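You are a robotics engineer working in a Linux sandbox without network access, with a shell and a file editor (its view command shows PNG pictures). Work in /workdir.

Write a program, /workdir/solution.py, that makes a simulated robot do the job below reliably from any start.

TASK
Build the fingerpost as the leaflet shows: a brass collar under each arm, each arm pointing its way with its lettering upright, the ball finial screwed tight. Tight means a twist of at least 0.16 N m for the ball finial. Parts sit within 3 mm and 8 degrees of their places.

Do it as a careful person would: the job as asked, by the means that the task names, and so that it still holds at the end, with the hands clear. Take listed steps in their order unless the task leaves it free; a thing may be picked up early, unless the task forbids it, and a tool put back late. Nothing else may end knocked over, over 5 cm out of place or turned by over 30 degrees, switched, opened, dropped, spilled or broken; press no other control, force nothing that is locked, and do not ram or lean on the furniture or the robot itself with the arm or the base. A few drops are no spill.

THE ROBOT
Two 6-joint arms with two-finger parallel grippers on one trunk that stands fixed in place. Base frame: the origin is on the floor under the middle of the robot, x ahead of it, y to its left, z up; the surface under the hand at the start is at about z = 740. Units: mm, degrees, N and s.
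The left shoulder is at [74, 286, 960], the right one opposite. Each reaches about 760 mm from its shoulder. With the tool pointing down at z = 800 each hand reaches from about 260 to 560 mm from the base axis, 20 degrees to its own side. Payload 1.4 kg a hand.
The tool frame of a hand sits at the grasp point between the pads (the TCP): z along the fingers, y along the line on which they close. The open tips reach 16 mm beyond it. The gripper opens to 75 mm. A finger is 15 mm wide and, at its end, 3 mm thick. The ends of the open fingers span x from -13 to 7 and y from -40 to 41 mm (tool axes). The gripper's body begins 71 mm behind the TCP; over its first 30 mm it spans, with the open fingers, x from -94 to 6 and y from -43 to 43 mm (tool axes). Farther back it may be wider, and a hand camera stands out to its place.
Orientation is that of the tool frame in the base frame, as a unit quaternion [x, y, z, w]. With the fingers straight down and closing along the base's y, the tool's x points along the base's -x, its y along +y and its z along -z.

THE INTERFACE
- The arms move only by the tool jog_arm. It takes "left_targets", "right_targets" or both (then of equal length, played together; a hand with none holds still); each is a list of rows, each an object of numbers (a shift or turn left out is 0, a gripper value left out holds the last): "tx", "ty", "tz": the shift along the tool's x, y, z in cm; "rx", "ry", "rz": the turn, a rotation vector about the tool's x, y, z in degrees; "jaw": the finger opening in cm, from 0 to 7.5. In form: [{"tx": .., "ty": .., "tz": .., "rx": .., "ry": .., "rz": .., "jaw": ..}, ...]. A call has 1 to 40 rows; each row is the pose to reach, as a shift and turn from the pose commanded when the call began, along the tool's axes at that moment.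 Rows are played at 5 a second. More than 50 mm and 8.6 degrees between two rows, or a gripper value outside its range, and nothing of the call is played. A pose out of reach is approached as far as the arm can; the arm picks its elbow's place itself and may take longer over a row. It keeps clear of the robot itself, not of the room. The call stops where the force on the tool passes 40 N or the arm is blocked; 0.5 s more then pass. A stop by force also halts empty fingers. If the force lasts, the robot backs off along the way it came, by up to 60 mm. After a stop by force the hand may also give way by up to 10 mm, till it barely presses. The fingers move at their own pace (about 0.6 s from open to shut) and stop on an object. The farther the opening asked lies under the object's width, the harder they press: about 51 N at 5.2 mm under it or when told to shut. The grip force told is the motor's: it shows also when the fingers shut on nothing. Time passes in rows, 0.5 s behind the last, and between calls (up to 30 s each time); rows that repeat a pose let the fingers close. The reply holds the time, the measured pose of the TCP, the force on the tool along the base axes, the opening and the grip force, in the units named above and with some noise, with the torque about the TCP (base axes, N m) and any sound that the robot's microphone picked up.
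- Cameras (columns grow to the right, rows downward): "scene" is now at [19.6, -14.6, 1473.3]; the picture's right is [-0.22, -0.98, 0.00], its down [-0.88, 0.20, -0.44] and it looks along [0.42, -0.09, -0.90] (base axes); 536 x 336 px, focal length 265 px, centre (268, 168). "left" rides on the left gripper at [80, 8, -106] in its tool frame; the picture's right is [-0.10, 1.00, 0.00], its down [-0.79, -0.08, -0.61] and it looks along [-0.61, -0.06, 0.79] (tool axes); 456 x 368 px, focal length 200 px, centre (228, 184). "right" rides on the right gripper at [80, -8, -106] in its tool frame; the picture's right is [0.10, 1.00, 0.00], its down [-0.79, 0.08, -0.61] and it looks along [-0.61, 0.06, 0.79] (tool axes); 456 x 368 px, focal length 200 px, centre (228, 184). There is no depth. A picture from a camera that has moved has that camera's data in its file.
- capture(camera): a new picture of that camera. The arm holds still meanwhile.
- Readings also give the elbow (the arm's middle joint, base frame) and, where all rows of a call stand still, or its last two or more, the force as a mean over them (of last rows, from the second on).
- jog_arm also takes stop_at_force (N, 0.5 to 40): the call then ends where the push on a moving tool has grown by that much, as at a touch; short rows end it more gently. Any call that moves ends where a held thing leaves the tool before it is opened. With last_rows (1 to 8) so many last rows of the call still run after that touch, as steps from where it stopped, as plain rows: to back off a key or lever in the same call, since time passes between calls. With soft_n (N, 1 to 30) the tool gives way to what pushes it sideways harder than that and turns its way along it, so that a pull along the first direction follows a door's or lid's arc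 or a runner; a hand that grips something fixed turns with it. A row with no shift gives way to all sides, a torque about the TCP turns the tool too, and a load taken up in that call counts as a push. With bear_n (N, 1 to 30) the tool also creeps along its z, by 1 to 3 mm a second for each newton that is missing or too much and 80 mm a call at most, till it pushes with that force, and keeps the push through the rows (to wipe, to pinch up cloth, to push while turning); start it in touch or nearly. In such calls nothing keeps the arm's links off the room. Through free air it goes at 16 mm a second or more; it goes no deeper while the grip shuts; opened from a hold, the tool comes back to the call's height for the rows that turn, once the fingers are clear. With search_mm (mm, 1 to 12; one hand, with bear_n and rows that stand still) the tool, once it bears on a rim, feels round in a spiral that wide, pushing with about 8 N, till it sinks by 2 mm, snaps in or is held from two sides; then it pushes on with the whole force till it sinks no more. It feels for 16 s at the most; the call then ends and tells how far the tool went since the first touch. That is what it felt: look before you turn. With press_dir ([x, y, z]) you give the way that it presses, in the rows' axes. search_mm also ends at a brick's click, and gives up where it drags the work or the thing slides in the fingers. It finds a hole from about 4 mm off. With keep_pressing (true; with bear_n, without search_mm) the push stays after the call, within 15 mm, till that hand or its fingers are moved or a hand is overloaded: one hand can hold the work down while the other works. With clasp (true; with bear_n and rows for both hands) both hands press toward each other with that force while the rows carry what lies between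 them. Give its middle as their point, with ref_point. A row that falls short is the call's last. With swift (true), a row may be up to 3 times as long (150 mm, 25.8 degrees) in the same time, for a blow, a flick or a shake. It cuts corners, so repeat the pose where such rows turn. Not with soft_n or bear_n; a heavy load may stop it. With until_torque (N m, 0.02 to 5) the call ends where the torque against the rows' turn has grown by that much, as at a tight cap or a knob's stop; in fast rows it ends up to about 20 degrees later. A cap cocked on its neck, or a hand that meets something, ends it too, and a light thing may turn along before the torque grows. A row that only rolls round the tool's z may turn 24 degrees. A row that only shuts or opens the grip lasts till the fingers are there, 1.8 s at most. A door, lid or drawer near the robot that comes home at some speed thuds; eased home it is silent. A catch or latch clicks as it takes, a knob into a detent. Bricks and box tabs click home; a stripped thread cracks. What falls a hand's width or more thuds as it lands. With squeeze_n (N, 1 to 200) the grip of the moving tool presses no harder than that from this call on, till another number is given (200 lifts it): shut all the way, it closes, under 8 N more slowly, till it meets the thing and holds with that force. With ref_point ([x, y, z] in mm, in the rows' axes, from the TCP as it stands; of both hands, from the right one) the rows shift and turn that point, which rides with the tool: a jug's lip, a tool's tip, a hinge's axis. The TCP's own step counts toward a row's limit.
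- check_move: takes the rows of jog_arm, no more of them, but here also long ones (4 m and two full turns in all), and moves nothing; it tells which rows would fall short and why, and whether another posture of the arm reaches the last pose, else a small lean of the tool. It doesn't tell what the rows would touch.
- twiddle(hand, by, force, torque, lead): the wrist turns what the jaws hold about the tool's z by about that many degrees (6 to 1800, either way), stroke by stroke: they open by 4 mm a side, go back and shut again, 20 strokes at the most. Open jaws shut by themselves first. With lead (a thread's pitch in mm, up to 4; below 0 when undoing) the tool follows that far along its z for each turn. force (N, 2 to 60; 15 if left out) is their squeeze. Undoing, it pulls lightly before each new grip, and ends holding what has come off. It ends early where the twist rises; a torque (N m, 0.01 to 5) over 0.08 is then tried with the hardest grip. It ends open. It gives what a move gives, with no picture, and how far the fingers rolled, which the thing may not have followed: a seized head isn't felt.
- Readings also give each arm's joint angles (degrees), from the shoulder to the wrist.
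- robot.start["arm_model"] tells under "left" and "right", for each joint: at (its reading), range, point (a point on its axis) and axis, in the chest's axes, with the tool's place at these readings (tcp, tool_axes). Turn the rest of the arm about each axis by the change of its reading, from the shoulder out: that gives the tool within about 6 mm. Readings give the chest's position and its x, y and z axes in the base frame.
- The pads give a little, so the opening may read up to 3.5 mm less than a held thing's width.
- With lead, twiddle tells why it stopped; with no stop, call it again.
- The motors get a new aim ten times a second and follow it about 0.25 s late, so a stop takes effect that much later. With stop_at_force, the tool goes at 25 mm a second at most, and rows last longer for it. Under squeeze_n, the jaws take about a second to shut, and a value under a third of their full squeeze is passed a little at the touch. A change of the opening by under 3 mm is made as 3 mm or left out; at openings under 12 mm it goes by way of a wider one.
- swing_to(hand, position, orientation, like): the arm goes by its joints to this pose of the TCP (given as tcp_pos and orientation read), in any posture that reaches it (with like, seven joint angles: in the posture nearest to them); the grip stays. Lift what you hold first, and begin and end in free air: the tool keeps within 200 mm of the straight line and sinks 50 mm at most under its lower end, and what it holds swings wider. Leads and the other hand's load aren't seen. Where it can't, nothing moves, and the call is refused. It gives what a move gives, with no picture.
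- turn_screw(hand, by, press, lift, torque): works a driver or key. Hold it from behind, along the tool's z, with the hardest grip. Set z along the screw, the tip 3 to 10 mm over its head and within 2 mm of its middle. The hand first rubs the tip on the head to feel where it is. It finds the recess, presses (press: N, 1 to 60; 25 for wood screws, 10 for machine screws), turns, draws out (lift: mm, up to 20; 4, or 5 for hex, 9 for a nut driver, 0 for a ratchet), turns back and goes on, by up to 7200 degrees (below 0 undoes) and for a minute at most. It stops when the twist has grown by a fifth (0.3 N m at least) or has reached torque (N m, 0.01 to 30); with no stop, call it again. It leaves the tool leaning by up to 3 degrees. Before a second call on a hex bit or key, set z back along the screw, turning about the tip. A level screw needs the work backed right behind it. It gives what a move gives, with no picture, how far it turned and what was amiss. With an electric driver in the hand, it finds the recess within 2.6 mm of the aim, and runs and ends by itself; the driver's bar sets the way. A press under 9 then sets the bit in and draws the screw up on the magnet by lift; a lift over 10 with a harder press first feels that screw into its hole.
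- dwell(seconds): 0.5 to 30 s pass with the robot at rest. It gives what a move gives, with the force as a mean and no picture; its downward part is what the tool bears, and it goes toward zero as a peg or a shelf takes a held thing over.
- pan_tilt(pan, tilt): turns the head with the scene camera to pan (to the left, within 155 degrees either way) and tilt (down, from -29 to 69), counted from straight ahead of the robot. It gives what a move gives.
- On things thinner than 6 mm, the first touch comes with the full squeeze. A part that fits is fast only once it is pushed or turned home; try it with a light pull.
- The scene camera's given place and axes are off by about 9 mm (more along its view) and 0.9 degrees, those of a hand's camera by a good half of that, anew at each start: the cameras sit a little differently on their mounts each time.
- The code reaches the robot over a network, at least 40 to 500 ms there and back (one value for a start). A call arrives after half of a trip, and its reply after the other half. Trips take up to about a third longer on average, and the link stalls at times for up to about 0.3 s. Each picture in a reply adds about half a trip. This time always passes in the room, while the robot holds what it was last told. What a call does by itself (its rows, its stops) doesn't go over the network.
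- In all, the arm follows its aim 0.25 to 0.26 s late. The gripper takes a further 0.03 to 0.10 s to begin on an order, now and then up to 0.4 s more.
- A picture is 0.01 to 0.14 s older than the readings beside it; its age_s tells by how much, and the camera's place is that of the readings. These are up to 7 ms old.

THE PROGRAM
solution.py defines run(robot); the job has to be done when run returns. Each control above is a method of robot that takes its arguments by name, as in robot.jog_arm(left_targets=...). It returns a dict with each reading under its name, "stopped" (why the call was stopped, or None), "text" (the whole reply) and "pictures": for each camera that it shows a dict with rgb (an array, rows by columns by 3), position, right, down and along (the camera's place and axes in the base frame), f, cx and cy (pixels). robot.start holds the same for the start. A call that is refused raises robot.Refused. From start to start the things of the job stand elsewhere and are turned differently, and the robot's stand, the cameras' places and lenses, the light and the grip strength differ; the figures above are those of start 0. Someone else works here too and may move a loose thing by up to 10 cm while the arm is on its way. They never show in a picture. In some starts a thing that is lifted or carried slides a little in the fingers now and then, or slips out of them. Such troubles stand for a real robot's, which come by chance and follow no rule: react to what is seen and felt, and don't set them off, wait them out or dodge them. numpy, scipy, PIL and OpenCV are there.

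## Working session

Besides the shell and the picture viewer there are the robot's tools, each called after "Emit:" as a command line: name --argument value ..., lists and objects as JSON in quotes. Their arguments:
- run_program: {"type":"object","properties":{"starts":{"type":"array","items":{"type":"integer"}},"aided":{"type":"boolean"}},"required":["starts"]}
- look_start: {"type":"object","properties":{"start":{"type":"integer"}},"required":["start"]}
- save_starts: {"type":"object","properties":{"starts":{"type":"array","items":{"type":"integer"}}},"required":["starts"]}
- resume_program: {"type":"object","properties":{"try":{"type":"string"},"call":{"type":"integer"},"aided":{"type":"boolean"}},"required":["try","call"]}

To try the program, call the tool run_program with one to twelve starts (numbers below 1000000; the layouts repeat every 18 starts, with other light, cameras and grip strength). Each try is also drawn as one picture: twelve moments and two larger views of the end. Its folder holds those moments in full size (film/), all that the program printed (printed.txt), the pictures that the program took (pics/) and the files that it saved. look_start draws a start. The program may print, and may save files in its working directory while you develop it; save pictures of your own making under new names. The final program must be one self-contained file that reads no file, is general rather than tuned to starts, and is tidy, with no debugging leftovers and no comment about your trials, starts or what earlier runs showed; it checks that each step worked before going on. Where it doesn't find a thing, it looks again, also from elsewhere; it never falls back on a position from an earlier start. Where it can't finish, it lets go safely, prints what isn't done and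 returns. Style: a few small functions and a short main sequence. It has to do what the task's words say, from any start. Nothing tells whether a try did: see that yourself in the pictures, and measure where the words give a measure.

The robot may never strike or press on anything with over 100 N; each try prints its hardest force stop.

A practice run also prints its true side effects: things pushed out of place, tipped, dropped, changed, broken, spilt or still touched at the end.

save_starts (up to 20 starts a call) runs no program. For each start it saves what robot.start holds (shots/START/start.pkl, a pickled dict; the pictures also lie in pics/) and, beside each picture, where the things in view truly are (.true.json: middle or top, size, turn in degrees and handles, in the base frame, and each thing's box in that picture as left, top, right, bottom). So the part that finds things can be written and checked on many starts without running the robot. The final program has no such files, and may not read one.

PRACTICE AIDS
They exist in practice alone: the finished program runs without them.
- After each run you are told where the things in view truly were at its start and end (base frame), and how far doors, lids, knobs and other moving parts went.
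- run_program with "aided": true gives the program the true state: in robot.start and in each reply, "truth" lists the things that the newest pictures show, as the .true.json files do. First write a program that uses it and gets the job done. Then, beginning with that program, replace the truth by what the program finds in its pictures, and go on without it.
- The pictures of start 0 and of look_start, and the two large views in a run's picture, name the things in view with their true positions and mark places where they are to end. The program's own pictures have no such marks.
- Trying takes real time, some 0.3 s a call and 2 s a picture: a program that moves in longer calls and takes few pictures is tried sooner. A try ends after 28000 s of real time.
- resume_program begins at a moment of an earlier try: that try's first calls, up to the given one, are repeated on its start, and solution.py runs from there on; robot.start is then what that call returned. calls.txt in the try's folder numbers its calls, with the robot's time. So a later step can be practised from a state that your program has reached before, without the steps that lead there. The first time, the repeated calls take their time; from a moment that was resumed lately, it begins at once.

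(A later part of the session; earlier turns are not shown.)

```bash
cd /workdir; cat src/p4_calibrate.py src/p5_plan.py
```

```text
from p3_bench import *
# ---------------------------------------------------------------- calibration

def fingertips(views):
    """The pixels of the open fingers' tips: the highest that stay dark while the hand moves."""
    shades = np.percentile([view.rgb.mean(2) / np.median(view.rgb[:130]) for view in views], 80, axis=0)
    tips = []
    for left in (130, 228):
        patch = shades[120:200, left:left + 100]
        dark = patch < (np.percentile(patch, 4) + np.median(patch[:25])) / 2
        _, labels, stats, _ = cv2.connectedComponentsWithStats(np.uint8(dark))
        rows, columns = np.nonzero(labels == 1 + stats[1:, cv2.CC_STAT_AREA].argmax())
        tips.append((left + columns[rows == rows.min()].mean(), 120 + rows.min()))
    return np.array(tips)


def solve_errors(hand, sightings, foot, spread):
    """Finds the readings' errors and the foot's place from (joints, view, foot as seen); tells if they agree."""
    joints, views, seen = zip(*sightings)
    start, tips, values = foot.pose, fingertips(views), np.zeros(24)
    spreads = np.append(ERROR_SPREAD, [spread, spread, 0.01, 0.01, 0.01, spread / 4])

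    def misfits(values):
        hand.correct(values[:18])
        foot.pose = nudged(start, values[18:])
        for view, pose in zip(views, hand.camera(np.array(joints))):
            view.pose = pose
        fixed = views[0].pixels(apply(hand.links(joints[0])[-1], grid([6.5], (-39, 39), [15])))
        return np.append(edge_misfits(views, matches, foot.pose), fixed - tips)

    first_matches = [edge_matches(view, part, (), 3) for view, part in zip(views, seen)]
    matches = first_matches
    for scales in ((30, 15, 8, 4, 2), (2, 1.5), (1.5, 1.5)):
        worth = np.concatenate([match[3] * 12 / (len(match[3]) + 40) for match in matches] + [[2] * 4])
        values = solve(misfits, worth, values, spreads, scales)
        misfits(values)
        matches = [edge_matches(view, foot, (), 3) for view in views]
    worst = max(np.median(abs(edge_misfits([view], [match], foot.pose))) for view, match in zip(views, first_matches))
    dbg('calibrated', hand.name, 'worst %.2f' % worst, 'chi %.1f' % norm(values / spreads), hand.error, error=foot)  # dev
    return worst < 2.5 and norm(values / spreads) < 6.5


def varied(joints, count):
    """The indices of postures that differ much from each other, in the order of the wrist's roll."""
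    chosen = [RANDOM.integers(len(joints))]
    while len(chosen) < count:
        chosen.append(norm((joints[:, None] - joints[chosen]) * (2, 1, 1, 1, 1, 0.7), axis=2).min(1).argmax())
    return sorted(set(chosen), key=lambda index: joints[index, 5])


def calibrate(bench, hand, foot, spread):
    """Looks at the foot from many postures to learn where the hand and its camera truly are."""
    sightings = []
    bench.park(bench.other(hand))
    poses, _ = bench.vantages(hand, foot.middle, leaning(HEADINGS, range(-10, 61, 10)),
                              [(30, 0, 120), (60, 0, 110), (50, 0, 180), (70, 0, 240)], bench.things(hand))
    joints = hand.joints_for(poses)
    easy = (joints[:, 2] > 38) & (hand.strain(poses) < 0.3) & (abs(joints[:, 5]) < 85)
    if easy.sum() < 8:
        raise Trouble('no places to look at the foot from')
    for index in varied(joints[easy], 8):
        hand.travel(poses[easy][index], bench.things(hand))
        view = hand.look()
        guesses = nudged(foot.pose, RANDOM.normal(0, 1, (1500, 6)) * [20, 20, 8, 0, 0, 4])
        seen = Thing('foot', likeliest(view, 'foot', guesses, np.array([5, 5, 5, 1.5, 1.5, 2]))[1])
        share = fit([view], seen, [10, 10, 10, 5, 5, 5], reaches=(6, 4, 3, 2, 2))
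        dbg('cal', hand.joints, round(share, 2), step_to(foot.pose, seen.pose))  # dev
        if share > 0.5:
            sightings.append((hand.joints, view, seen))
    save('cal', views=[s[1] for s in sightings], joints=[s[0] for s in sightings], seen=[s[2] for s in sightings], mount=hand.mount, foot=foot)  # dev
    hand.calibrated = len(sightings) > 4 and solve_errors(hand, sightings, foot, spread)
    if not hand.calibrated:
        hand.correct(np.zeros(18))
        raise Trouble('the pictures of the foot do not agree')
    plates = sum(likeness(view, 'foot', foot.pose @ twins('foot')) for _, view, _ in sightings)
    foot.pose = foot.pose @ twins('foot')[np.argmax(plates)]


def get_bearings(bench):
    """Calibrates both hands and the head on the foot, and finds all the parts."""
    bench.fixed = []
    bench.survey()
    foot = bench.loose[0]
    for hand, spread in zip(bench.hands, (15, 2)):
        calibrate(bench, hand, foot, spread)
    bench.head_error += at(foot.pose) - at(bench.spot(bench.overview(), 'foot').pose)
    dbg('head error', bench.head_error)  # dev
    if norm(bench.head_error) > 50:
        bench.head_error = np.zeros(3)
        raise Trouble('the foot has moved')
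    bench.fixed = []
    bench.survey()
from p4_calibrate import *
# ---------------------------------------------------------------- choosing grips

SPARE, LIFT = 22, 45  # the opening beyond a part's width; the height of the way down to it


class Grips:
    """The ways to hold a part: tool poses in its frame, openings, and the costs of taking and of fitting it so."""

    def __init__(self, kind):
        around, sides = np.arange(-180, 180, 5), range(0, 360, 90)
        blade, across = grid((45, 75, 100), [0], [0]), leaning((0, 180), around)
        families = {  # width, points held, turns, depth of the point between the fingers, fit for building
            'foot': [(38, 33 * Z, leaning(sides, range(0, 41, 5)), 5, True)],
            'post': [(12, -place * Z, leaning(sides, around), depth, place == 135)
                     for place in (135, 95) for depth in (6, 12)],
            'collar': [(26, 0 * Z, leaning(HEADINGS, around), 13.5, True)],
            'finial': [(32, 0 * Z, leaning(HEADINGS, around), 6, True)],
        }.get(kind, [(24, 0 * Z, across, 6, True), (12, blade, across, 6, False),
                     (26, blade, turn(X, 90) @ across, 7, False)])
        rows = [(pad, depth, width + SPARE, building) for width, points, turns, depth, building in families
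                for pad in products(frame(points), turns)]
        self.pads, self.depths, self.openings, building = map(np.array, zip(*rows))
        self.kind, self.poses = kind, self.pads @ frame(-X - np.outer(self.depths, Z))
        self.taking = np.where(self.fitting(self.poses, self.openings), 0, np.inf)
        lean = np.degrees(np.arccos(np.clip(-self.poses[:, 2, 2], -1, 1)))
        best = {'post': 72, 'foot': 20}.get(kind, 30)
        suits = building & (self.poses[:, 2, 0] <= 0.01) & (abs(lean - best) < 21)
        self.building = np.where(suits, self.taking + ((lean - best) / 15) ** 2, np.inf)

    def fitting(self, poses, openings):
        """Which grips keep the hand clear of the part itself."""
        return clearance(poses, hand_spheres(openings.max()), [Thing(self.kind, np.eye(4))]) > 5

    def add_awkward(self, hands, pose, efforts_at, count=40000):
        """Adds grips askew, at the very tips or with little play, for a part that can't be taken otherwise."""
        index = RANDOM.choice(np.flatnonzero((pose @ self.poses)[:, 2, 2] < -0.45), count)
        turns = RANDOM.normal(0, 1, (count, 3)) * (20, 4, 20)
        tools = pose @ self.pads[index] @ frame(rotation=turns) @ frame(-X - 13.5 * Z)
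        hopeful = np.isfinite([hand.strain(tools) for hand in hands]).any(0) & (headroom(tools, hand_spheres(30)) > -8)
        if not hopeful.any():
            return
        hopeful = RANDOM.choice(np.flatnonzero(hopeful), count)
        index, turns = index[hopeful], turns[hopeful] + RANDOM.normal(0, 1, (count, 3)) * (3, 1, 3)
        depths, narrow = RANDOM.uniform(self.depths[index], 13.5), RANDOM.integers(0, 2, count)
        heights = RANDOM.uniform(0, 5 if self.kind in ARMS else 2, count)
        tools = raised(pose @ self.pads[index] @ frame(rotation=turns) @ frame(-X - np.outer(depths, Z)), heights)
        skews = (norm(turns[:, ::2], axis=1) / 14) ** 2 * (self.kind != 'finial')
        costs = skews + (depths - self.depths[index]) ** 2 / 25 + heights / 4 + 2 * narrow
        openings, poses = self.openings[index] - 10 * narrow, inv(pose) @ tools
        totals = costs + efforts_at(tools, openings).min(0)
        best = np.argsort(totals)[:min(250, np.isfinite(totals).sum())]
        best = best[self.fitting(poses[best], openings[best])] if len(best) else best
        self.poses, self.openings = np.vstack([self.poses, poses[best]]), np.append(self.openings, openings[best])
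        self.taking, self.building = np.append(self.taking, costs[best]), np.append(self.building, best + np.inf)


def efforts(bench, tools, openings, things, level, rise=LIFT):
    """For each hand and tool pose, the cost of gripping there after coming down by `rise`."""
    costs = np.full((2, len(tools)), np.inf)
    for opening in np.unique(openings):
        narrow, wide = hand_spheres(opening - 12), hand_spheres(opening)
        tips, body = np.vstack([narrow[narrow[:, 3] < 5], wide[wide[:, 3] < 5]]), wide[wide[:, 3] >= 5]
        above = np.flatnonzero((openings == opening) & (tools[:, 2, 2] < 0))
        above = above[headroom(tools[above], body) > level - TABLE + 5]
        above = above[headroom(tools[above], tips) > level - TABLE - 0.5]
        for number, hand in enumerate(bench.hands if len(above) else ()):
            way = np.array([tools[above], raised(tools[above], rise), drawn_back(tools[above], rise)])
            strain = hand.strain(way).max(0)
            index, strain = above[np.isfinite(strain)], strain[np.isfinite(strain)]
            if len(index):
                links = hand.links(hand.joints_for(tools[index]))
                wider = np.min([clearance(tools[index], body, things), arm_gaps(links, things, 5),
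                                clearance(drawn_back(tools[index], rise), body, things),
                                2 * (headroom(tools[index], body) + TABLE - level)], 0)
                gaps = np.minimum(clearance(tools[index], tips, things), wider / 2 - 1)
                costs[number, index] = np.where(gaps > 0.5, strain + 5 * np.exp(-abs(gaps) / 3), np.inf)
    return costs


def stances_for(thing):
    """The ways in which a part may be put down; an arm that is not upright can be turned over on its hub's end."""
    stances = [frame(height * Z, rotation) for rotation, height in LYING[thing.kind]]
    if thing.kind not in ARMS:
        return stances[:1] if thing.kind == 'collar' and abs(thing.pose[2, 2]) > 0.7 else stances
    present = max(products(stances, turn(X, (0, 180))), key=lambda stance: stance[2, :3] @ thing.pose[2, :3])
    return stances[:1] if present[2, 2] > 0.7 else stances[:2] if present[2, 0] > 0.7 else stances[:2] + [present]


def resting_places(bench, thing, count=80):
    """Some poses in which a part could be put down on the table or, the post apart, in a tray."""
    near, far = bench.room
    places = grid(np.arange(near[0] + 70, 580, 20), np.arange(near[1], far[1], 20), [TABLE])
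    places[:, 2] = [bench.level(place) for place in places]
    places = places[places[:, 2] == TABLE] if thing.kind == 'post' else places
    poses = []
    for stance in stances_for(thing):
        centred = frame(-Thing(thing.kind, stance).middle * (1, 1, 0)) @ stance
        some = frame(places, np.outer(RANDOM.uniform(0, 360, len(places)), Z)) @ centred
        spheres = part_spheres(thing.kind, np.eye(4))
        spread = apply(some, spheres[:, :3])[..., :2]
        room = np.minimum(clearance(some, spheres, bench.things(but=thing)),
                          np.minimum(spread - near, far - spread).min((1, 2)) + 15)
        poses += [some[i] for i in np.argsort(RANDOM.uniform(0, 20, len(some)) - room)[:count] if room[i] > 15]
    return poses


def taking_costs(bench, thing, grips):
    """For each hand and grip, the cost of taking a part where it lies; awkward grips are added if need be."""
    def efforts_here(tools, openings):
        return efforts(bench, tools, openings, bench.things(but=thing), bench.level(thing.middle))

    whim = bench.retrying * RANDOM.normal(0, 0.7, 3)  # after a trouble, another grip may do better
    grips.taking = grips.taking + abs(grips.poses[:, :3, 2] @ whim)
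    costs = grips.taking + efforts_here(thing.pose @ grips.poses, grips.openings)
    if costs.min() > 2 or thing.kind == 'finial' and thing.pose[2, 2] < 0.7:
        grips.add_awkward(bench.hands, thing.pose, efforts_here)
        costs = grips.taking + efforts_here(thing.pose @ grips.poses, grips.openings)
    return costs


def placing_costs(bench, thing, grips, poses, extra, rise):
    """For each pose, hand and grip, the cost of bringing a part down there, on top of the grips' extra costs."""
    costs, usable = np.full((len(poses), 2, len(extra)), np.inf), np.isfinite(extra)
    for cost, pose in zip(costs, poses):
        cost[:, usable] = extra[usable] + efforts(bench, pose @ grips.poses[usable], grips.openings[usable],
                                                  bench.things(but=thing), bench.level(at(pose)), rise)
    return costs


def plan(bench, thing, goals, rise):
    """The next move on a part's way to a goal: hand, grip, opening, target, and whether that is the goal.

    Where no grip suits both ends, the way leads by resting places.
    """
    grips = Grips(thing.kind)
    taking = taking_costs(bench, thing, grips)
    targets, costs = list(goals), placing_costs(bench, thing, grips, goals, grips.building, rise)
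    if np.min(taking + costs) > 7:
        rests = resting_places(bench, thing)
        staging, onward = placing_costs(bench, thing, grips, rests, grips.taking / 10, LIFT), costs.min(0)
        for _ in range(3):
            via_rests = staging + (5 + (staging + onward).min((1, 2)))[:, None, None]
            onward = np.minimum(onward, via_rests.min(0))
        far = norm(at(np.array(rests)) - at(thing.pose), axis=1) / 300
        targets, costs = targets + rests, np.concatenate([costs, via_rests + far[:, None, None]])
    if not np.isfinite(np.min(taking + costs)):
        raise Trouble(f'no way to take the {thing.kind} part')
    target, hand, grip = np.unravel_index(np.argmin(taking + costs), costs.shape)
    dbg('plan', thing.kind, 'hand', hand, 'cost %.1f' % np.min(taking + costs), 'take %.1f/%.1f' % (taking[hand, grip], grips.taking[grip]), 'w', grips.openings[grip], 'final' if target < len(goals) else 'stage', at(targets[target]), 'q', bench.hands[hand].joints_for(thing.pose @ grips.poses[grip]).round(), bench.hands[hand].joints_for(targets[target] @ grips.poses[grip]).round())  # dev
    return bench.hands[hand], grips.poses[grip], grips.openings[grip], targets[target], target < len(goals)
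```

```bash
cd /workdir; cat src/p6_steps.py src/p7_main.py
```

```text
from p5_plan import *
# ---------------------------------------------------------------- taking and putting down

def approach(bench, hand, thing, grip, opening):
    """Brings the open fingers round a part, after a last look from just above it."""
    bench.park(bench.other(hand))
    hand.travel(drawn_back(thing.pose @ grip, LIFT), bench.things(hand))
    hand.release = opening
    hand.jaw(opening)
    hand.settle(drawn_back(thing.pose @ grip, LIFT - 10), 3)
    seen, view = Thing(thing.kind, thing.pose), hand.look()
    share = measure([view], seen, [3.5, 3.5, 1, 0.5, 0.5, 2], bench.built, at(thing.pose @ grip))
    dbg('pregrasp', thing.kind, round(share, 2), 'like %.2f' % likeness(view, thing.kind, seen.pose[None])[0], step_to(thing.pose, seen.pose), error=seen, view=view)  # dev
    if share < 0.5:
        raise Trouble(f'the {thing.kind} part is not where it was')
    thing.pose = seen.pose
    hand.settle(drawn_back(thing.pose @ grip, 20), 1.5)
    hand.settle(thing.pose @ grip, 1, 3)
    dbg('  grip', step_to(hand.pose, thing.pose @ grip), hand.force)  # dev
    if norm(at(hand.pose) - at(thing.pose @ grip)) > 9:
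        raise Trouble(f'the fingers do not get round the {thing.kind} part')


def pick(bench, hand, thing, grip, opening):
    approach(bench, hand, thing, grip, opening)
    hand.jaw(0)
    if hand.opening < 6:
        raise Trouble(f'the fingers missed the {thing.kind} part')
    bench.loose.remove(thing)
    hand.held, hand.source = Thing(thing.kind, inv(grip)), thing.pose
    hand.settle(raised(hand.pose, LIFT), 8, 3)
    dbg('  lifted', hand.opening, hand.force)  # dev


def inspect(hand):
    """Measures how the part lies in the fingers."""
    view, seen = hand.look(), Thing(hand.held.kind, hand.held.pose)
    view.pose = inv(hand.pose) @ view.pose
    share = measure([view], seen, [2, 1, 2, 0.7, 5, 0.7], pivot=8 * Z)
    dbg('  inspect', round(share, 2), step_to(hand.held.pose, seen.pose))  # dev
    if share > 0.4:
        hand.held = seen


def let_go(hand):
    """Opens the fingers and draws them back."""
    hand.held = None
    hand.jaw(hand.release)
    hand.release = None
    hand.move(hand.pose @ frame(-50 * Z))


def put(bench, hand, target):
    """Sets the held part down."""
    hand.travel(hand.holding_at(raised(target, LIFT)), bench.things(hand))
    if hand.held.kind == 'finial' or target[2, 0] > 0.7:
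        inspect(hand)
    hand.settle(hand.holding_at(raised(target, 10)), 2, 3)
    hand.move(hand.holding_at(raised(target, -4)), 4)
    dbg('  put', step_to(hand.load.pose, target), hand.force)  # dev
    bench.loose.append(Thing(hand.held.kind, target))
    let_go(hand)


def take(bench, kind, goals, rise=LIFT):
    """Takes a part with a grip that suits one of the goals; gives the hand and that goal."""
    for _ in range(5):
        thing = bench.find(kind)
        hand, grip, opening, target, is_goal = plan(bench, thing, goals, rise)
        pick(bench, hand, thing, grip, opening)
        if is_goal:
            return hand, target
        put(bench, hand, target)
    raise Trouble(f'the {kind} part does not come to lie within reach')


# ---------------------------------------------------------------- fitting parts together

HOVER, GUIDED = 22, 50  # how far above its socket a part is measured, and how far down the post it is led


def side_views(bench, hand, point):
    """Two pictures of the point under the held part, about at right angles; the other hand helps."""
    watcher, views = bench.other(hand), []
    turns = products(leaning(HEADINGS, range(35, 86, 10)), turn(Z, (-90, 0, 90)))
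    lowered = [Thing(thing.kind, raised(thing.pose, -30)) for thing in (Thing('hand', hand.pose), hand.load)]
    poses, strain = bench.vantages(watcher, point, turns, grid([55], [0], (55, 90, 130, 180)),
                                   bench.things(watcher) + lowered)
    rays = point - at(poses @ watcher.mount)
    ways, slopes = np.radians(yaw_of(rays)), -rays[:, 2] / norm(rays, axis=1)
    eyes, own_eye, screens = point - rays, at(hand.pose @ hand.mount), [Thing('hand', hand.pose), hand.load]
    around = point + grid((-14, 14), (-14, 14), (-10, 10))
    tips = apply(inv(poses @ watcher.mount), 2 * hand.load.middle[None] - at(hand.load.pose))[:, 0]
    costs = (strain + norm(rays, axis=1) / 80 + 10 * (slopes - 0.4) ** 2
             + 4 * np.mean([hidden(eyes, spot, screens) for spot in around], 0)
             + 3 * np.any(abs(tips[:, :2]) > (0.95, 0.78) * tips[:, 2:], axis=1))
    if hand.held.kind == 'post' or hidden(point - grid([0], [0], (0, 10, 20)), own_eye, [hand.load]).mean() > 0.5:
        pairs = costs + costs[:, None] + 6 * np.cos(ways - ways[:, None]) ** 2
        chosen = np.unravel_index(pairs.argmin(), pairs.shape)
    else:
        chosen = [np.argmin(costs + 6 * np.cos(ways - np.radians(yaw_of(point - own_eye))) ** 2)]
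    for index in chosen:
        watcher.travel(poses[index], bench.things(watcher))
        views.append(watcher.look())
    dbg('  views', *[(round(np.degrees(ways[i])), round(norm(rays[i])), round(float(costs[i]), 1)) for i in chosen], 'own', yaw_of(point - at(hand.pose @ hand.mount)).round())  # dev
    return views if len(views) == 2 else views + [hand.look()]


def align(bench, hand, base, point):
    """Measures the held part against the base, whose socket is at the point; gives the correction."""
    views, part, above = side_views(bench, hand, point), hand.load, frame(point + HOVER * Z)
    part.riders = [Solid(None, apply(inv(hand.held.pose), solid.corners)) for solid in fingers(hand.opening) + [BODY]]
    save('align', views=views, part=part, base=base, point=point, built=bench.built, tool=hand.pose)  # dev
    others = [thing for thing in bench.built if thing is not base]
    for view in views:
        seen = Thing(base.kind, base.pose)
        share = measure([view], seen, [3.5, 3.5, 2, 0.7, 0.7, 3], others + [part], point)
        dbg('  base', base.kind, round(share, 2), step_to(frame(point), seen.pose @ inv(base.pose) @ frame(point)))  # dev
        if share < 0.35:
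            raise Trouble(f'the {base.kind} part is not where it was')
        view.pose = frame(point - apply(seen.pose @ inv(base.pose), point[None])[0]) @ view.pose
    twist = 0.1 if part.kind == 'post' else 2.5  # the flat pads tell the post's turn better than pictures can
    share = measure(views, part, [4, 4, 3, 2.5, 2.5, twist], bench.built, at(above))
    step = step_to(above, part.pose @ inv(hand.load.pose) @ above)
    dbg('  part', part.kind, round(share, 2), step, rel=(part, base))  # dev
    if share < 0.35:
        raise Trouble(f'the {part.kind} part is not seen in the fingers')
    hand.held.pose = inv(hand.pose) @ part.pose
    return step


def wiggle(depth, radius):
    """Steps that press down by the depth while circling and rocking a little."""
    phases = np.linspace(0, 4 * np.pi, 13)[1:]
    east, north = np.sin(phases / 4) * [np.cos(phases), np.sin(phases)]
    return np.c_[radius * east, radius * north, -np.minimum(2 * phases, depth), 0 * east, 0 * east, 3 * north]


def enter(bench, hand, base, socket, rim):
    """Lowers the held part until it has sunk past the pose in which it would rest on the socket's rim."""
    kind = hand.held.kind
    hover = 12 if kind == 'finial' else HOVER  # a finial that has caught lifts the post with it
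    hand.travel(hand.holding_at(raised(rim, HOVER + 8)), bench.things(hand))
    presses, heading = 0, RANDOM.uniform(0, 360)
    for attempt in range(11):
        hand.settle(hand.holding_at(raised(rim, hover)), 1.5, 3)
        step = align(bench, hand, base, socket)
        if attempt < 2 and max(norm(step[:3]) / 7, norm(step[3:]) / 4) > 1:
            continue
        aside = 0.65 * np.sqrt(presses) * turn(Z, heading + 137.5 * presses)[:3, 0]  # misses spread on a spiral
        aim = hand.holding_at(frame(aside) @ rim)
        for height in (17, 13, 10, 7, 4, 2, 0):
            if height < hover:
                hand.move(raised(aim, height))
        dbg('  at rim', step_to(rim, hand.load.pose), hand.force)  # dev
        hand.source = None if kind == 'finial' else hand.source
        hand.trace(nudged(hand.pose, wiggle(10, min(2 + presses, 4)), socket))
        dbg('  pressed', step_to(rim, hand.load.pose), hand.force)  # dev
        if at(rim)[2] - at(hand.load.pose)[2] > (1.8 - 0.4 * presses if kind == 'finial' else 4):
            hand.source = None
            return bench.park(bench.other(hand))
        presses, bench.retrying = presses + 1, True
        hover = 9 if kind == 'post' else hover
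        hand.trace(raised(hand.pose, np.linspace(0, hover + 4, 4)[1:]))
    raise Trouble(f'the {kind} part does not go on')


def fit_on(bench, part):
    """Takes a part, enters it at its socket and leads it toward its seat; gives the hand."""
    index, height = {'post': (0, BOSS), 'finial': (-1, POST_TOP + STUD)}.get(part.kind, (1, POST_TOP))
    base, socket = bench.built[index], at(bench.built[0].pose) + height * Z
    rim = raised(part.pose, socket[2] - corners_of(part.kind)[:, 2].min() - at(part.pose)[2])
    depth = min(at(rim)[2] - at(part.pose)[2], GUIDED)
    hand, goal = take(bench, part.kind, raised(rim, -depth) @ twins(part.kind), depth + HOVER + 8)
    enter(bench, hand, base, socket, raised(goal, depth))
    if part.kind != 'finial':
        hand.move(hand.holding_at(goal), 6)
        dbg('  lowered', step_to(goal, hand.load.pose), hand.force)  # dev
    return hand


def sits(bench, part):
    """Tells by looks from the side whether the part is on the fingerpost, in its place."""
    for hand in sorted(bench.hands, key=lambda hand: norm(at(hand.pose) - at(part.pose))):
        seen, view = Thing(part.kind, part.pose), bench.look_at(hand, at(part.pose), 70, 50)
        share = measure([view], seen, [2.5, 2.5, 3, 0.7, 0.7, 3], bench.built)
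        looks = 0.25 if part.kind == 'post' else likeness(view, part.kind, seen.pose[None])[0]
        dbg('  seat', part.kind, round(share, 2), round(looks, 2), step_to(part.pose, seen.pose), error=seen, view=view)  # dev
        if share + looks > 0.87 and norm(at(seen.pose) - at(part.pose)) < 10:
            return True
    return False


# ---------------------------------------------------------------- screwing the finial on

STROKE, PITCH, PLAY = 105, 1, 4.2  # a stroke's turn, the thread's pitch, the post's turn either way in the foot
SQUEEZE, TIGHT = 18, 0.22  # the first squeeze on the ball; the twist aimed at, well over the 0.16 N m asked for


def clockwise(pose, ball, angle):
    return nudged(pose, np.outer(np.linspace(0, -angle, 15), (0, 0, 0, 0, 0, 1)), ball)


def easiest_arc(hand, ball):
    """The tool's poses along the easiest stroke round the ball."""
    starts = products(frame(ball), leaning(HEADINGS, (30, 35, 40)), frame(-X - 6 * Z))
    arcs = clockwise(starts[:, None], ball, STROKE)
    return arcs[np.argmin(hand.strain(arcs).max(1) - starts[:, 2, 0])]


def stroke(hand, arc, squeeze):
    """Goes back to the arc's start with open fingers, grips and turns; gives the twist at its end."""
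    hand.jaw(hand.release)
    hand.trace(arc[np.argmin(norm(step_to(hand.pose, arc)[:, 3:], axis=1))::-1])
    hand.settle(arc[0], 1.5, 3)
    if squeeze:
        hand.jaw(0, squeeze)
        if hand.opening < 24:
            raise Trouble('the finial is not on the stud')
    hand.trace(arc[1:])
    dbg('  stroke', round(squeeze), hand.opening, hand.moment.round(2).tolist(), hand.force, step_to(arc[-1], hand.pose))  # dev
    return hand.moment[2]


def screw(hand, ball, seat):
    """Turns the finial down until it is tight in two strokes running.

    The fingers slip on the ball before they can turn the foot; where they slip too soon, they squeeze harder.
    """
    arc, squeeze, twists = easiest_arc(hand, ball), SQUEEZE, [0]
    idle = [stroke(hand, arc, 0)]  # what the joints' friction shows as twist
    for count in range(1, 41):
        sunk = np.clip(ball[2] - seat[2], 0, count * PITCH * STROKE / 360)
        felt = stroke(hand, raised(arc, -sunk), squeeze)
        twists.append(felt - np.median(idle))
        if min(twists[-2:]) > TIGHT:
            return
        if twists[-1] < 0.09:
            idle.append(felt)
        if twists[-1] < TIGHT and (twists[-1] > 0.09 or count > 25):
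            squeeze *= 1.15
    raise Trouble('the finial does not get tight')


def ease_back(bench, hand, finial):
    """Brings the arms, then the post, back to the middle of their play, with a grip too light to undo the finial."""
    seen = Thing('finial', finial.pose)
    hand.jaw(hand.release)
    hand.trace(clockwise(hand.pose, at(seen.pose), -20)[7::7])
    share = measure([hand.look()], seen, [3, 3, 1, 0.3, 0.3, 0.3], bench.built)
    dbg('  ease', round(share, 2), step_to(finial.pose, seen.pose), error=seen, view=hand.look())  # dev
    if share > 0.5:
        hand.settle(frame(at(seen.pose) - at(hand.pose @ frame(X + 6 * Z))) @ hand.pose, 0.7, 3)
        hand.jaw(0, 0.55 * SQUEEZE)
        for angle in (-2 * PLAY, PLAY):
            hand.trace(clockwise(hand.pose, at(seen.pose), angle)[7::7])
from p6_steps import *
# ---------------------------------------------------------------- the steps of the leaflet

def place_foot(bench):
    """Sets the foot where both hands reach the top of the post, unless it stands so already."""
    bench.loose, bench.built, bench.due = bench.built + bench.loose, [], []
    foot = next(thing for thing in bench.loose if thing.kind == 'foot')
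    ideal = np.array([max(385, bench.room[0][0] + 60), 0, TABLE])
    places = frame(ideal + grid(range(0, 41, 10), range(-80, 81, 10), [0]))
    room = clearance(places, part_spheres('foot', np.eye(4)) + (0, 0, 0, 20), bench.things(but=foot))
    goals = places[np.argmax(np.minimum(room, 15) - norm(at(places) - ideal, axis=1) / 3)] @ twins('foot')
    if norm(step_to(foot.pose, goals), axis=1).min() > 12:
        put(bench, *take(bench, 'foot', goals))
    foot = bench.find('foot')
    if norm(step_to(foot.pose, goals), axis=1).min() > 20:
        raise Trouble('the foot is not where it was put')
    bench.loose.remove(foot)
    bench.built.append(foot)


def add_part(bench, kind, height, way=0):
    """Fits the post, a collar or an arm; after a trouble it may have slid to its place already."""
    if not (bench.retrying and bench.built and sits(bench, bench.expect(kind, height, way))):
        if kind == 'post':
            place_foot(bench)
        part = bench.expect(kind, height, way)
        let_go(fit_on(bench, part))
        if not sits(bench, part):
            raise Trouble(f'the {kind} part is not in its place')
    bench.count_in()


def add_finial(bench):
    finial = bench.expect('finial', POST_TOP + 26.5)
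    if bench.retrying and sits(bench, finial):
        hand, seen = bench.right, Thing('finial', raised(finial.pose, 3))
        approach(bench, hand, seen, inv(seen.pose) @ easiest_arc(hand, at(seen.pose))[0], 32 + SPARE)
        ball = at(seen.pose)
    else:
        hand = fit_on(bench, finial)
        ball = at(hand.load.pose)
        rest = (yaw_of(hand.pose[:3, 2]) - yaw_of(easiest_arc(hand, ball)[-1, :3, 2]) + 180) % 360 - 180
        hand.trace(clockwise(hand.pose, ball, np.clip(rest, 10, STROKE)))
        hand.held = None
    screw(hand, ball, at(finial.pose))
    ease_back(bench, hand, finial)
    let_go(hand)
    if not sits(bench, finial):
        raise Trouble('the finial is not in its place')
    bench.count_in()


def leaflet():
    """The steps in their order: a name, a function and its arguments."""
    steps = [('find the parts', get_bearings), ('fit the post', add_part, 'post', POST_TOP)]
    for tier, (colour, way) in enumerate(ARMS.items()):
        steps += [(f'fit the collar under the {colour} arm', add_part, 'collar', BOSS + TIER * tier + 6),
                  (f'fit the {colour} arm', add_part, colour, BOSS + TIER * tier + 25, way)]
    return steps + [('screw the finial tight', add_finial), ('move the hands clear', Bench.park)]


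# ---------------------------------------------------------------- the main sequence

def free_hands(bench):
    """After a trouble: a part still in the fingers goes back to where it lay, and the hands back off."""
    for hand in sorted(bench.hands, key=lambda hand: bool(hand.held)):
        if hand.held:
            hand.jaw(0)
        if hand.held and hand.opening > 6 and hand.source is not None:
            bench.park(bench.other(hand))
            if hand.gaps(hand.joints[None], bench.things(hand))[0] < 15:
                hand.settle(raised(hand.pose, 30), 5, 3)
            put(bench, hand, hand.source)
        elif hand.release:
            let_go(hand)


def insist(bench, name, step, *arguments):
    """Does a step; after a trouble it looks at everything anew and tries again. Tells whether it is done."""
    for attempt in range(10):
        bench.retrying = attempt > 0
        try:
            if bench.retrying:
                free_hands(bench)
                if bench.built:
                    bench.follow_foot()
                bench.survey()
            step(bench, *arguments)
            return True
        except TROUBLES as trouble:
            dbg('TROUBLE', name, repr(trouble))  # dev
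            print(f'{name}: {trouble}')
    return False


def withdraw(bench):
    """Lets go of what is still held and moves the hands clear, as far as that can be done."""
    for action in (free_hands, free_hands, Bench.park):
        try:
            action(bench)
        except TROUBLES as trouble:
            print(f'while withdrawing: {trouble}')


def run(robot):
    bench, steps = Bench(robot), leaflet()
    bench, steps = dev_start(bench, steps)  # dev
    while steps and insist(bench, *steps[0]):
        steps.pop(0)
        checkpoint(bench, len(steps))  # dev
    if steps:
        withdraw(bench)
        print('Not done:', ', '.join(step[0] for step in steps))
    else:
        print('The fingerpost is built.')
```

```bash
cd /workdir; cat dev/ctx.sh; echo; grep -n "TROUBLE" runs/041_start112/log.txt | head; bash dev/ctx.sh 041_start112 25 2 | cut -c1-220
```

```text
#!/bin/bash
# ctx.sh run before [max]
grep -v " spot \| cal \| stroke \| beside " runs/$1/log.txt | grep -B${2:-6} -m${3:-3} TROUBLE | cut -c1-190

176: 265  500s TROUBLE fit the yellow arm Trouble('the right arm falls short') 
238: 315  654s TROUBLE fit the yellow arm Trouble('no yellow part in sight') 
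301: 359  803s TROUBLE fit the yellow arm Trouble('no yellow part in sight') 
368: 402  958s TROUBLE fit the yellow arm Trouble('no yellow part in sight') 
434: 448 1117s TROUBLE fit the yellow arm Trouble('no yellow part in sight') 
501: 493 1280s TROUBLE fit the yellow arm Trouble('no yellow part in sight') 
567: 540 1441s TROUBLE fit the yellow arm Trouble('no yellow part in sight') 
633: 585 1604s TROUBLE fit the yellow arm Trouble('no yellow part in sight') 
704: 630 1770s TROUBLE fit the yellow arm Trouble('no yellow part in sight') 
769: 676 1924s TROUBLE fit the yellow arm Trouble('no yellow part in sight') 
 225  422s   lowered [ 0.3  0.7  4.3  0.2 -0.5  0.1] [ 0.6 -0.2  3. ] 
      [226] heard: thud
 227  425s     route 25 1 2 [25.6 28.2] 
 229  428s   seat collar 0.8 0.55 [-0.3  1.5  1.5  0.  -0.1 -0. ] ERR [-0.1  0.1  1. ]
 229  428s CHECKPOINT 9 cpu 67 
 229  428s     route 25 3 3 [20.6 40. ] 
 232  436s locate yellow 30 1.66 [-0.  0.  1.] ERR [ 1.2 -1.6 -0.4] 0.3
 232  436s locate yellow 30 0.96 [-0.  1. -0.] ERR [ 3.9 -0.2 -3.3] 4.1
 234  442s   confirm [0.92, 0.66] [ 1.   1.2 -0.1] ERR [ 2.2 -0.3 -0.5] 0.3
 236  447s   read yellow 0.97 0.42 ERR [ 2.4 -0.6  0.2] 0.6
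 236  447s plan yellow hand 1 cost 5.1 take 2.3/0.0 w 46 final [384.5  -2.4 936.6] q [ 24.  23. 117.  44.  18. 114.] [-42.  32.  58.  75.  16.  49.] 
 236  447s     route 25 12 2 [26.4 24.8] 
 241  456s pregrasp yellow 0.92 like 0.75 [-0.9  1.9 -0.  -0.2  0.1  0.1] ERR [ 0.4  0.3 -0.3] 0.3
 245  461s   grip [-0.2  0.3 -0.1  0.1  0.1 -0.2] [ 2.7  0.8 -1. ] 
 247  463s   lifted 23.4 [ 0.7  0.8 -0.6] 
 247  463s     route 25 8 2 [17.8 20.6] 
 252  474s     route 25 56 4 [40.  39.4] 
 255  483s   views (2, 237, 4.0) own -95.0 
 256  483s   base post 0.73 [0.5 2.8 2.1 0.  0.  1.1] 
 256  483s   base post 0.8 [ 0.9  0.2  0.6  0.1 -0.4  0.2] 
 256  483s   part yellow 0.89 [-1.5 -1.7  0.5 -0.7  1.1 -0.4] REL [ 0.3 -0.1 -0.2] true [ 0.  1. 36.] 
 263  491s   at rim [ 0.6  0.1 -0.1  0.  -0.1 -0.2] [ 3.1 -2.8  2.7] 
 264  494s   pressed [ 0.7 -0.4 -5.5 -0.4 -0.7 -0.3] [ 0.9 -0.2  0.9] 
 264  494s     route 25 136 2 [36.9 40. ] 
      [265] right hand out of reach, approached as far as the arm can: row 10 (row 10: the arm would meet the robot's body; short by 5.0 mm and 1.0 degrees)
 265  500s TROUBLE fit the yellow arm Trouble('the right arm falls short') 
      [267] heard: thud
 274  518s follow foot [ 0.  0.  0.  0. -0.  0.] ERR [  3.4 -40.4   0. ] 12.2
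 279  536s   seat yellow 0.51 0.09 [-5.5  2.4  7.8 -0.8  0.2  1.7] ERR [-10.8 -34.8   9.7] 8.6
 283  549s   seat yellow 0.54 0.05 [ 2.8  1.  -7.5  0.2  0.   1.1] ERR [ -3.2 -36.   -6.7] 9.2
 315  654s TROUBLE fit the yellow arm Trouble('no yellow part in sight') 
```

```bash
cd /workdir; grep -n "TROUBLE" runs/041_start120/log.txt | head -20; bash dev/ctx.sh 041_start120 70 1 | cut -c1-200
```

```text
271: 360  712s TROUBLE fit the collar under the green arm Trouble('no collar part in sight') 
423: 533 1102s TROUBLE fit the collar under the red arm Trouble('no collar part in sight') 
480: 577 1221s TROUBLE fit the collar under the red arm Trouble('no collar part in sight') 
530: 619 1335s TROUBLE fit the collar under the red arm Trouble('no collar part in sight') 
584: 661 1445s TROUBLE fit the collar under the red arm Trouble('no collar part in sight') 
634: 704 1561s TROUBLE fit the collar under the red arm Trouble('no collar part in sight') 
685: 747 1677s TROUBLE fit the collar under the red arm Trouble('no collar part in sight') 
741: 791 1792s TROUBLE fit the collar under the red arm Trouble('no collar part in sight') 
796: 836 1910s TROUBLE fit the collar under the red arm Trouble('no collar part in sight') 
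851: 879 2028s TROUBLE fit the collar under the red arm Trouble('no collar part in sight') 
905: 925 2146s TROUBLE fit the collar under the red arm Trouble('no collar part in sight') 
 228  434s     route 25 1 2 [40.  25.9] 
 233  445s pregrasp collar 0.91 like 0.94 [ 0.1 -0.8 -0.6 -0.   0.  -0.1] ERR [ 1.2 -2.7 -0.4]
 240  452s   grip [ 0.2 -0.2 -0.   0.2  0.   0.2] [-3.1 -1.3  0.8] 
 242  454s   lifted 24.8 [ 0.1 -0.1 -3.1] 
 242  454s     route 25 14 2 [19.7 20.6] 
 247  465s   views (-51, 163, 2.1) own 48.0 
 248  465s   base post 0.9 [ 0.9 -3.5  4.2 -0.3  0.6 -0.6] 
 248  465s   base post 0.86 [ 0.2  2.8  2.  -0.3 -0.2 -0.5] 
 248  465s   part collar 0.75 [ 0.7 -2.9 -2.8 -0.6 -0.9  0. ] REL [ 1.2 -0.9 -0.6] true [-2. -2. 26.] 
 255  473s   at rim [-0.5  0.2  0.4 -0.1  0.1  0. ] [-2.7 -3.3 -2.4] 
 256  476s   pressed [ 0.8 -1.3 -8.3  0.1 -0.2 -0.5] [1.4 1.4 0.4] 
 258  482s   lowered [ 0.8  0.8  4.7  0.5 -0.4 -0. ] [-0.6  0.4  0.9] 
      [259] heard: thud
 260  485s     route 25 28 2 [24.2 28.4] 
 262  488s   seat collar 0.89 0.57 [1.  0.5 0.7 0.1 0.1 0. ] ERR [ 0.7 -3.1  0.4]
 262  488s CHECKPOINT 9 cpu 78 
 265  497s locate yellow 30 1.64 [-0.  0.  1.] ERR [-3.1 -5.7  0.2] 1.4
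 265  497s locate yellow 30 0.9 [-0.  1. -0.] ERR [-0.4 -4.3 -3.3] 5.4
 267  503s   confirm [0.94, 0.62] [1.1 1.  0.1] ERR [-2.  -4.7  0.3] 1.3
 269  509s   read yellow 0.95 0.42 ERR [-3.  -3.8  0.1] 1.9
 269  509s plan yellow hand 1 cost 0.8 take 0.3/0.0 w 46 final [388.3  57.9 936.8] q [ 23.  31. 106.  33. -27. -76.] [-39.  15.  84.  57. -16. -40.] 
 273  515s pregrasp yellow 0.89 like 0.67 [ 0.9  0.9  0.3  0.  -0.1 -0.1] ERR [-2.3 -4.9  0.5] 1.3
 279  522s   grip [-0.7 -0.2 -0.1  0.1  0.1  0.1] [-1.2 -0.6  0. ] 
 281  524s   lifted 23.4 [ 4.5  1.3 -3. ] 
 281  524s     route 25 4 2 [18.3 20.5] 
 287  537s     route 25 11 2 [39.5 40. ] 
 289  543s   views (47, 285, 5.3) (107, 235, 5.0) own -3.0 
 289  543s   base post 0.86 [ 1.4  3.3  2.9 -0.3 -0.3 -0.7] 
 289  543s   base post 0.88 [ 1.9  0.6  4.5 -0.  -0.2 -0.9] 
 289  543s   part yellow 0.8 [ 1.7  7.8 -4.2  1.2 -0.3 -3.3] REL [ 5.3  7.2 -3.9] true [-3.  2. 32.] 
 291  546s     route 25 1 2 [37.8 40. ] 
 293  551s     route 25 4 2 [40.  39.3] 
 295  555s   views (62, 285, 4.4) (107, 235, 5.0) own 3.0 
 295  555s   base post 0.89 [ 0.5  3.   2.7 -0.2 -0.2 -0.4] 
 295  555s   base post 0.86 [ 2.   0.2  4.4  0.  -0.1 -0.8] 
 295  555s   part yellow 0.79 [-5.5  2.4  0.7 -2.1  0.   0.9] REL [-2.2  8.4 -3.7] true [-3.  -4.9 40. ] 
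 302  564s   at rim [ 1.7 -1.8  6.3 -0.5 -0.9  0.1] [-2.9  3.3  2.9] 
 303  567s   pressed [ 7.  -2.3  5.8 -1.5 -3.1  0.3] [-1.8  1.8  4.4] 
 306  570s     route 25 5 3 [28. 40.] 
 310  576s   views (62, 285, 4.0) (92, 285, 4.0) own 5.0 
 310  576s   base post 0.87 [ 1.2  2.7  2.5 -0.1 -0.2 -0.7] 
 310  576s   base post 0.89 [ 2.2  1.6  1.3 -0.  -0.3  0.5] 
 310  576s   part yellow 0.86 [ 1.  -7.4  2.7  1.2 -0.1  1.8] REL [ 0.4  0.4 -0.7] true [  1. -10.  38.] 
 317  584s   at rim [ 1.9 -1.   0.6 -0.1 -0.2  0.1] [ 0.7 -0.3  0.5] 
 318  588s   pressed [  0.6  -1.6 -12.9   0.    0.1  -0.2] [-1.5  3.1 -3.8] 
 320  595s   lowered [ 1.  -0.5  4.6 -0.4 -0.3  0.1] [ 2.1 -1.9  1.9] 
 322  598s     route 25 19 3 [15.9 28.4] 
 324  600s   seat yellow 0.93 0.6 [ 2.8 -1.2 -0.1 -0.1 -0.7 -0.4] ERR [ 1.5 -4.6 -1. ] 1.0
 324  600s CHECKPOINT 8 cpu 92 
 324  600s     route 25 162 2 [28.6 40. ] 
 328  614s locate collar 30 0.71 [0. 0. 1.] ERR [ 106.1 -144.9   -4. ]
 328  614s locate collar 30 0.67 [0. 1. 0.] ERR [  97.8 -144.9    3. ]
 328  614s locate collar 130 0.71 [0. 0. 1.] ERR [ 106.1 -145.    -4. ]
 328  614s locate collar 130 0.81 [0. 1. 0.] ERR [  66.4 -157.2    3. ]
 331  620s     route 25 66 2 [40.  28.1] 
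 334  635s locate collar 30 0.89 [0. 0. 1.] ERR [-115.7  -18.3  -44. ]
 334  635s locate collar 30 0.99 [ 0.  1. -0.] ERR [-122.5  -15.4  -37.1]
 334  635s locate collar 130 0.28 [0. 0. 1.] ERR [ 18.1 -43.7 -44. ]
 334  635s locate collar 130 0.68 [0. 1. 0.] ERR [ 15.8 -46.2 -37. ]
 334  635s     route 25 41 3 [26.7 40. ] 
 338  645s     route 25 62 2 [40.  33.9] 
 341  659s locate collar 30 0.91 [0. 0. 1.] ERR [-211.7  140.6   -0. ]
 341  659s locate collar 30 0.96 [0. 1. 0.] ERR [-214.2  141.5    7. ]
 341  659s locate collar 130 0.44 [0. 0. 1.] ERR [-76.  107.2  -0. ]
 341  659s locate collar 130 0.77 [0. 1. 0.] ERR [-79.1 108.6   7. ]
 341  659s     route 25 36 2 [34.3 40. ] 
 352  696s locate collar 30 0.66 [0. 0. 1.] ERR [ 101.1 -146.    -4. ]
 352  696s locate collar 30 0.67 [0. 1. 0.] ERR [  97.7 -145.3    3. ]
 352  696s locate collar 130 0.64 [0. 0. 1.] ERR [ 101.3 -145.8   -4. ]
 352  696s locate collar 130 0.82 [0. 1. 0.] ERR [  65.3 -157.     3. ]
 360  712s TROUBLE fit the collar under the green arm Trouble('no collar part in sight') 
```

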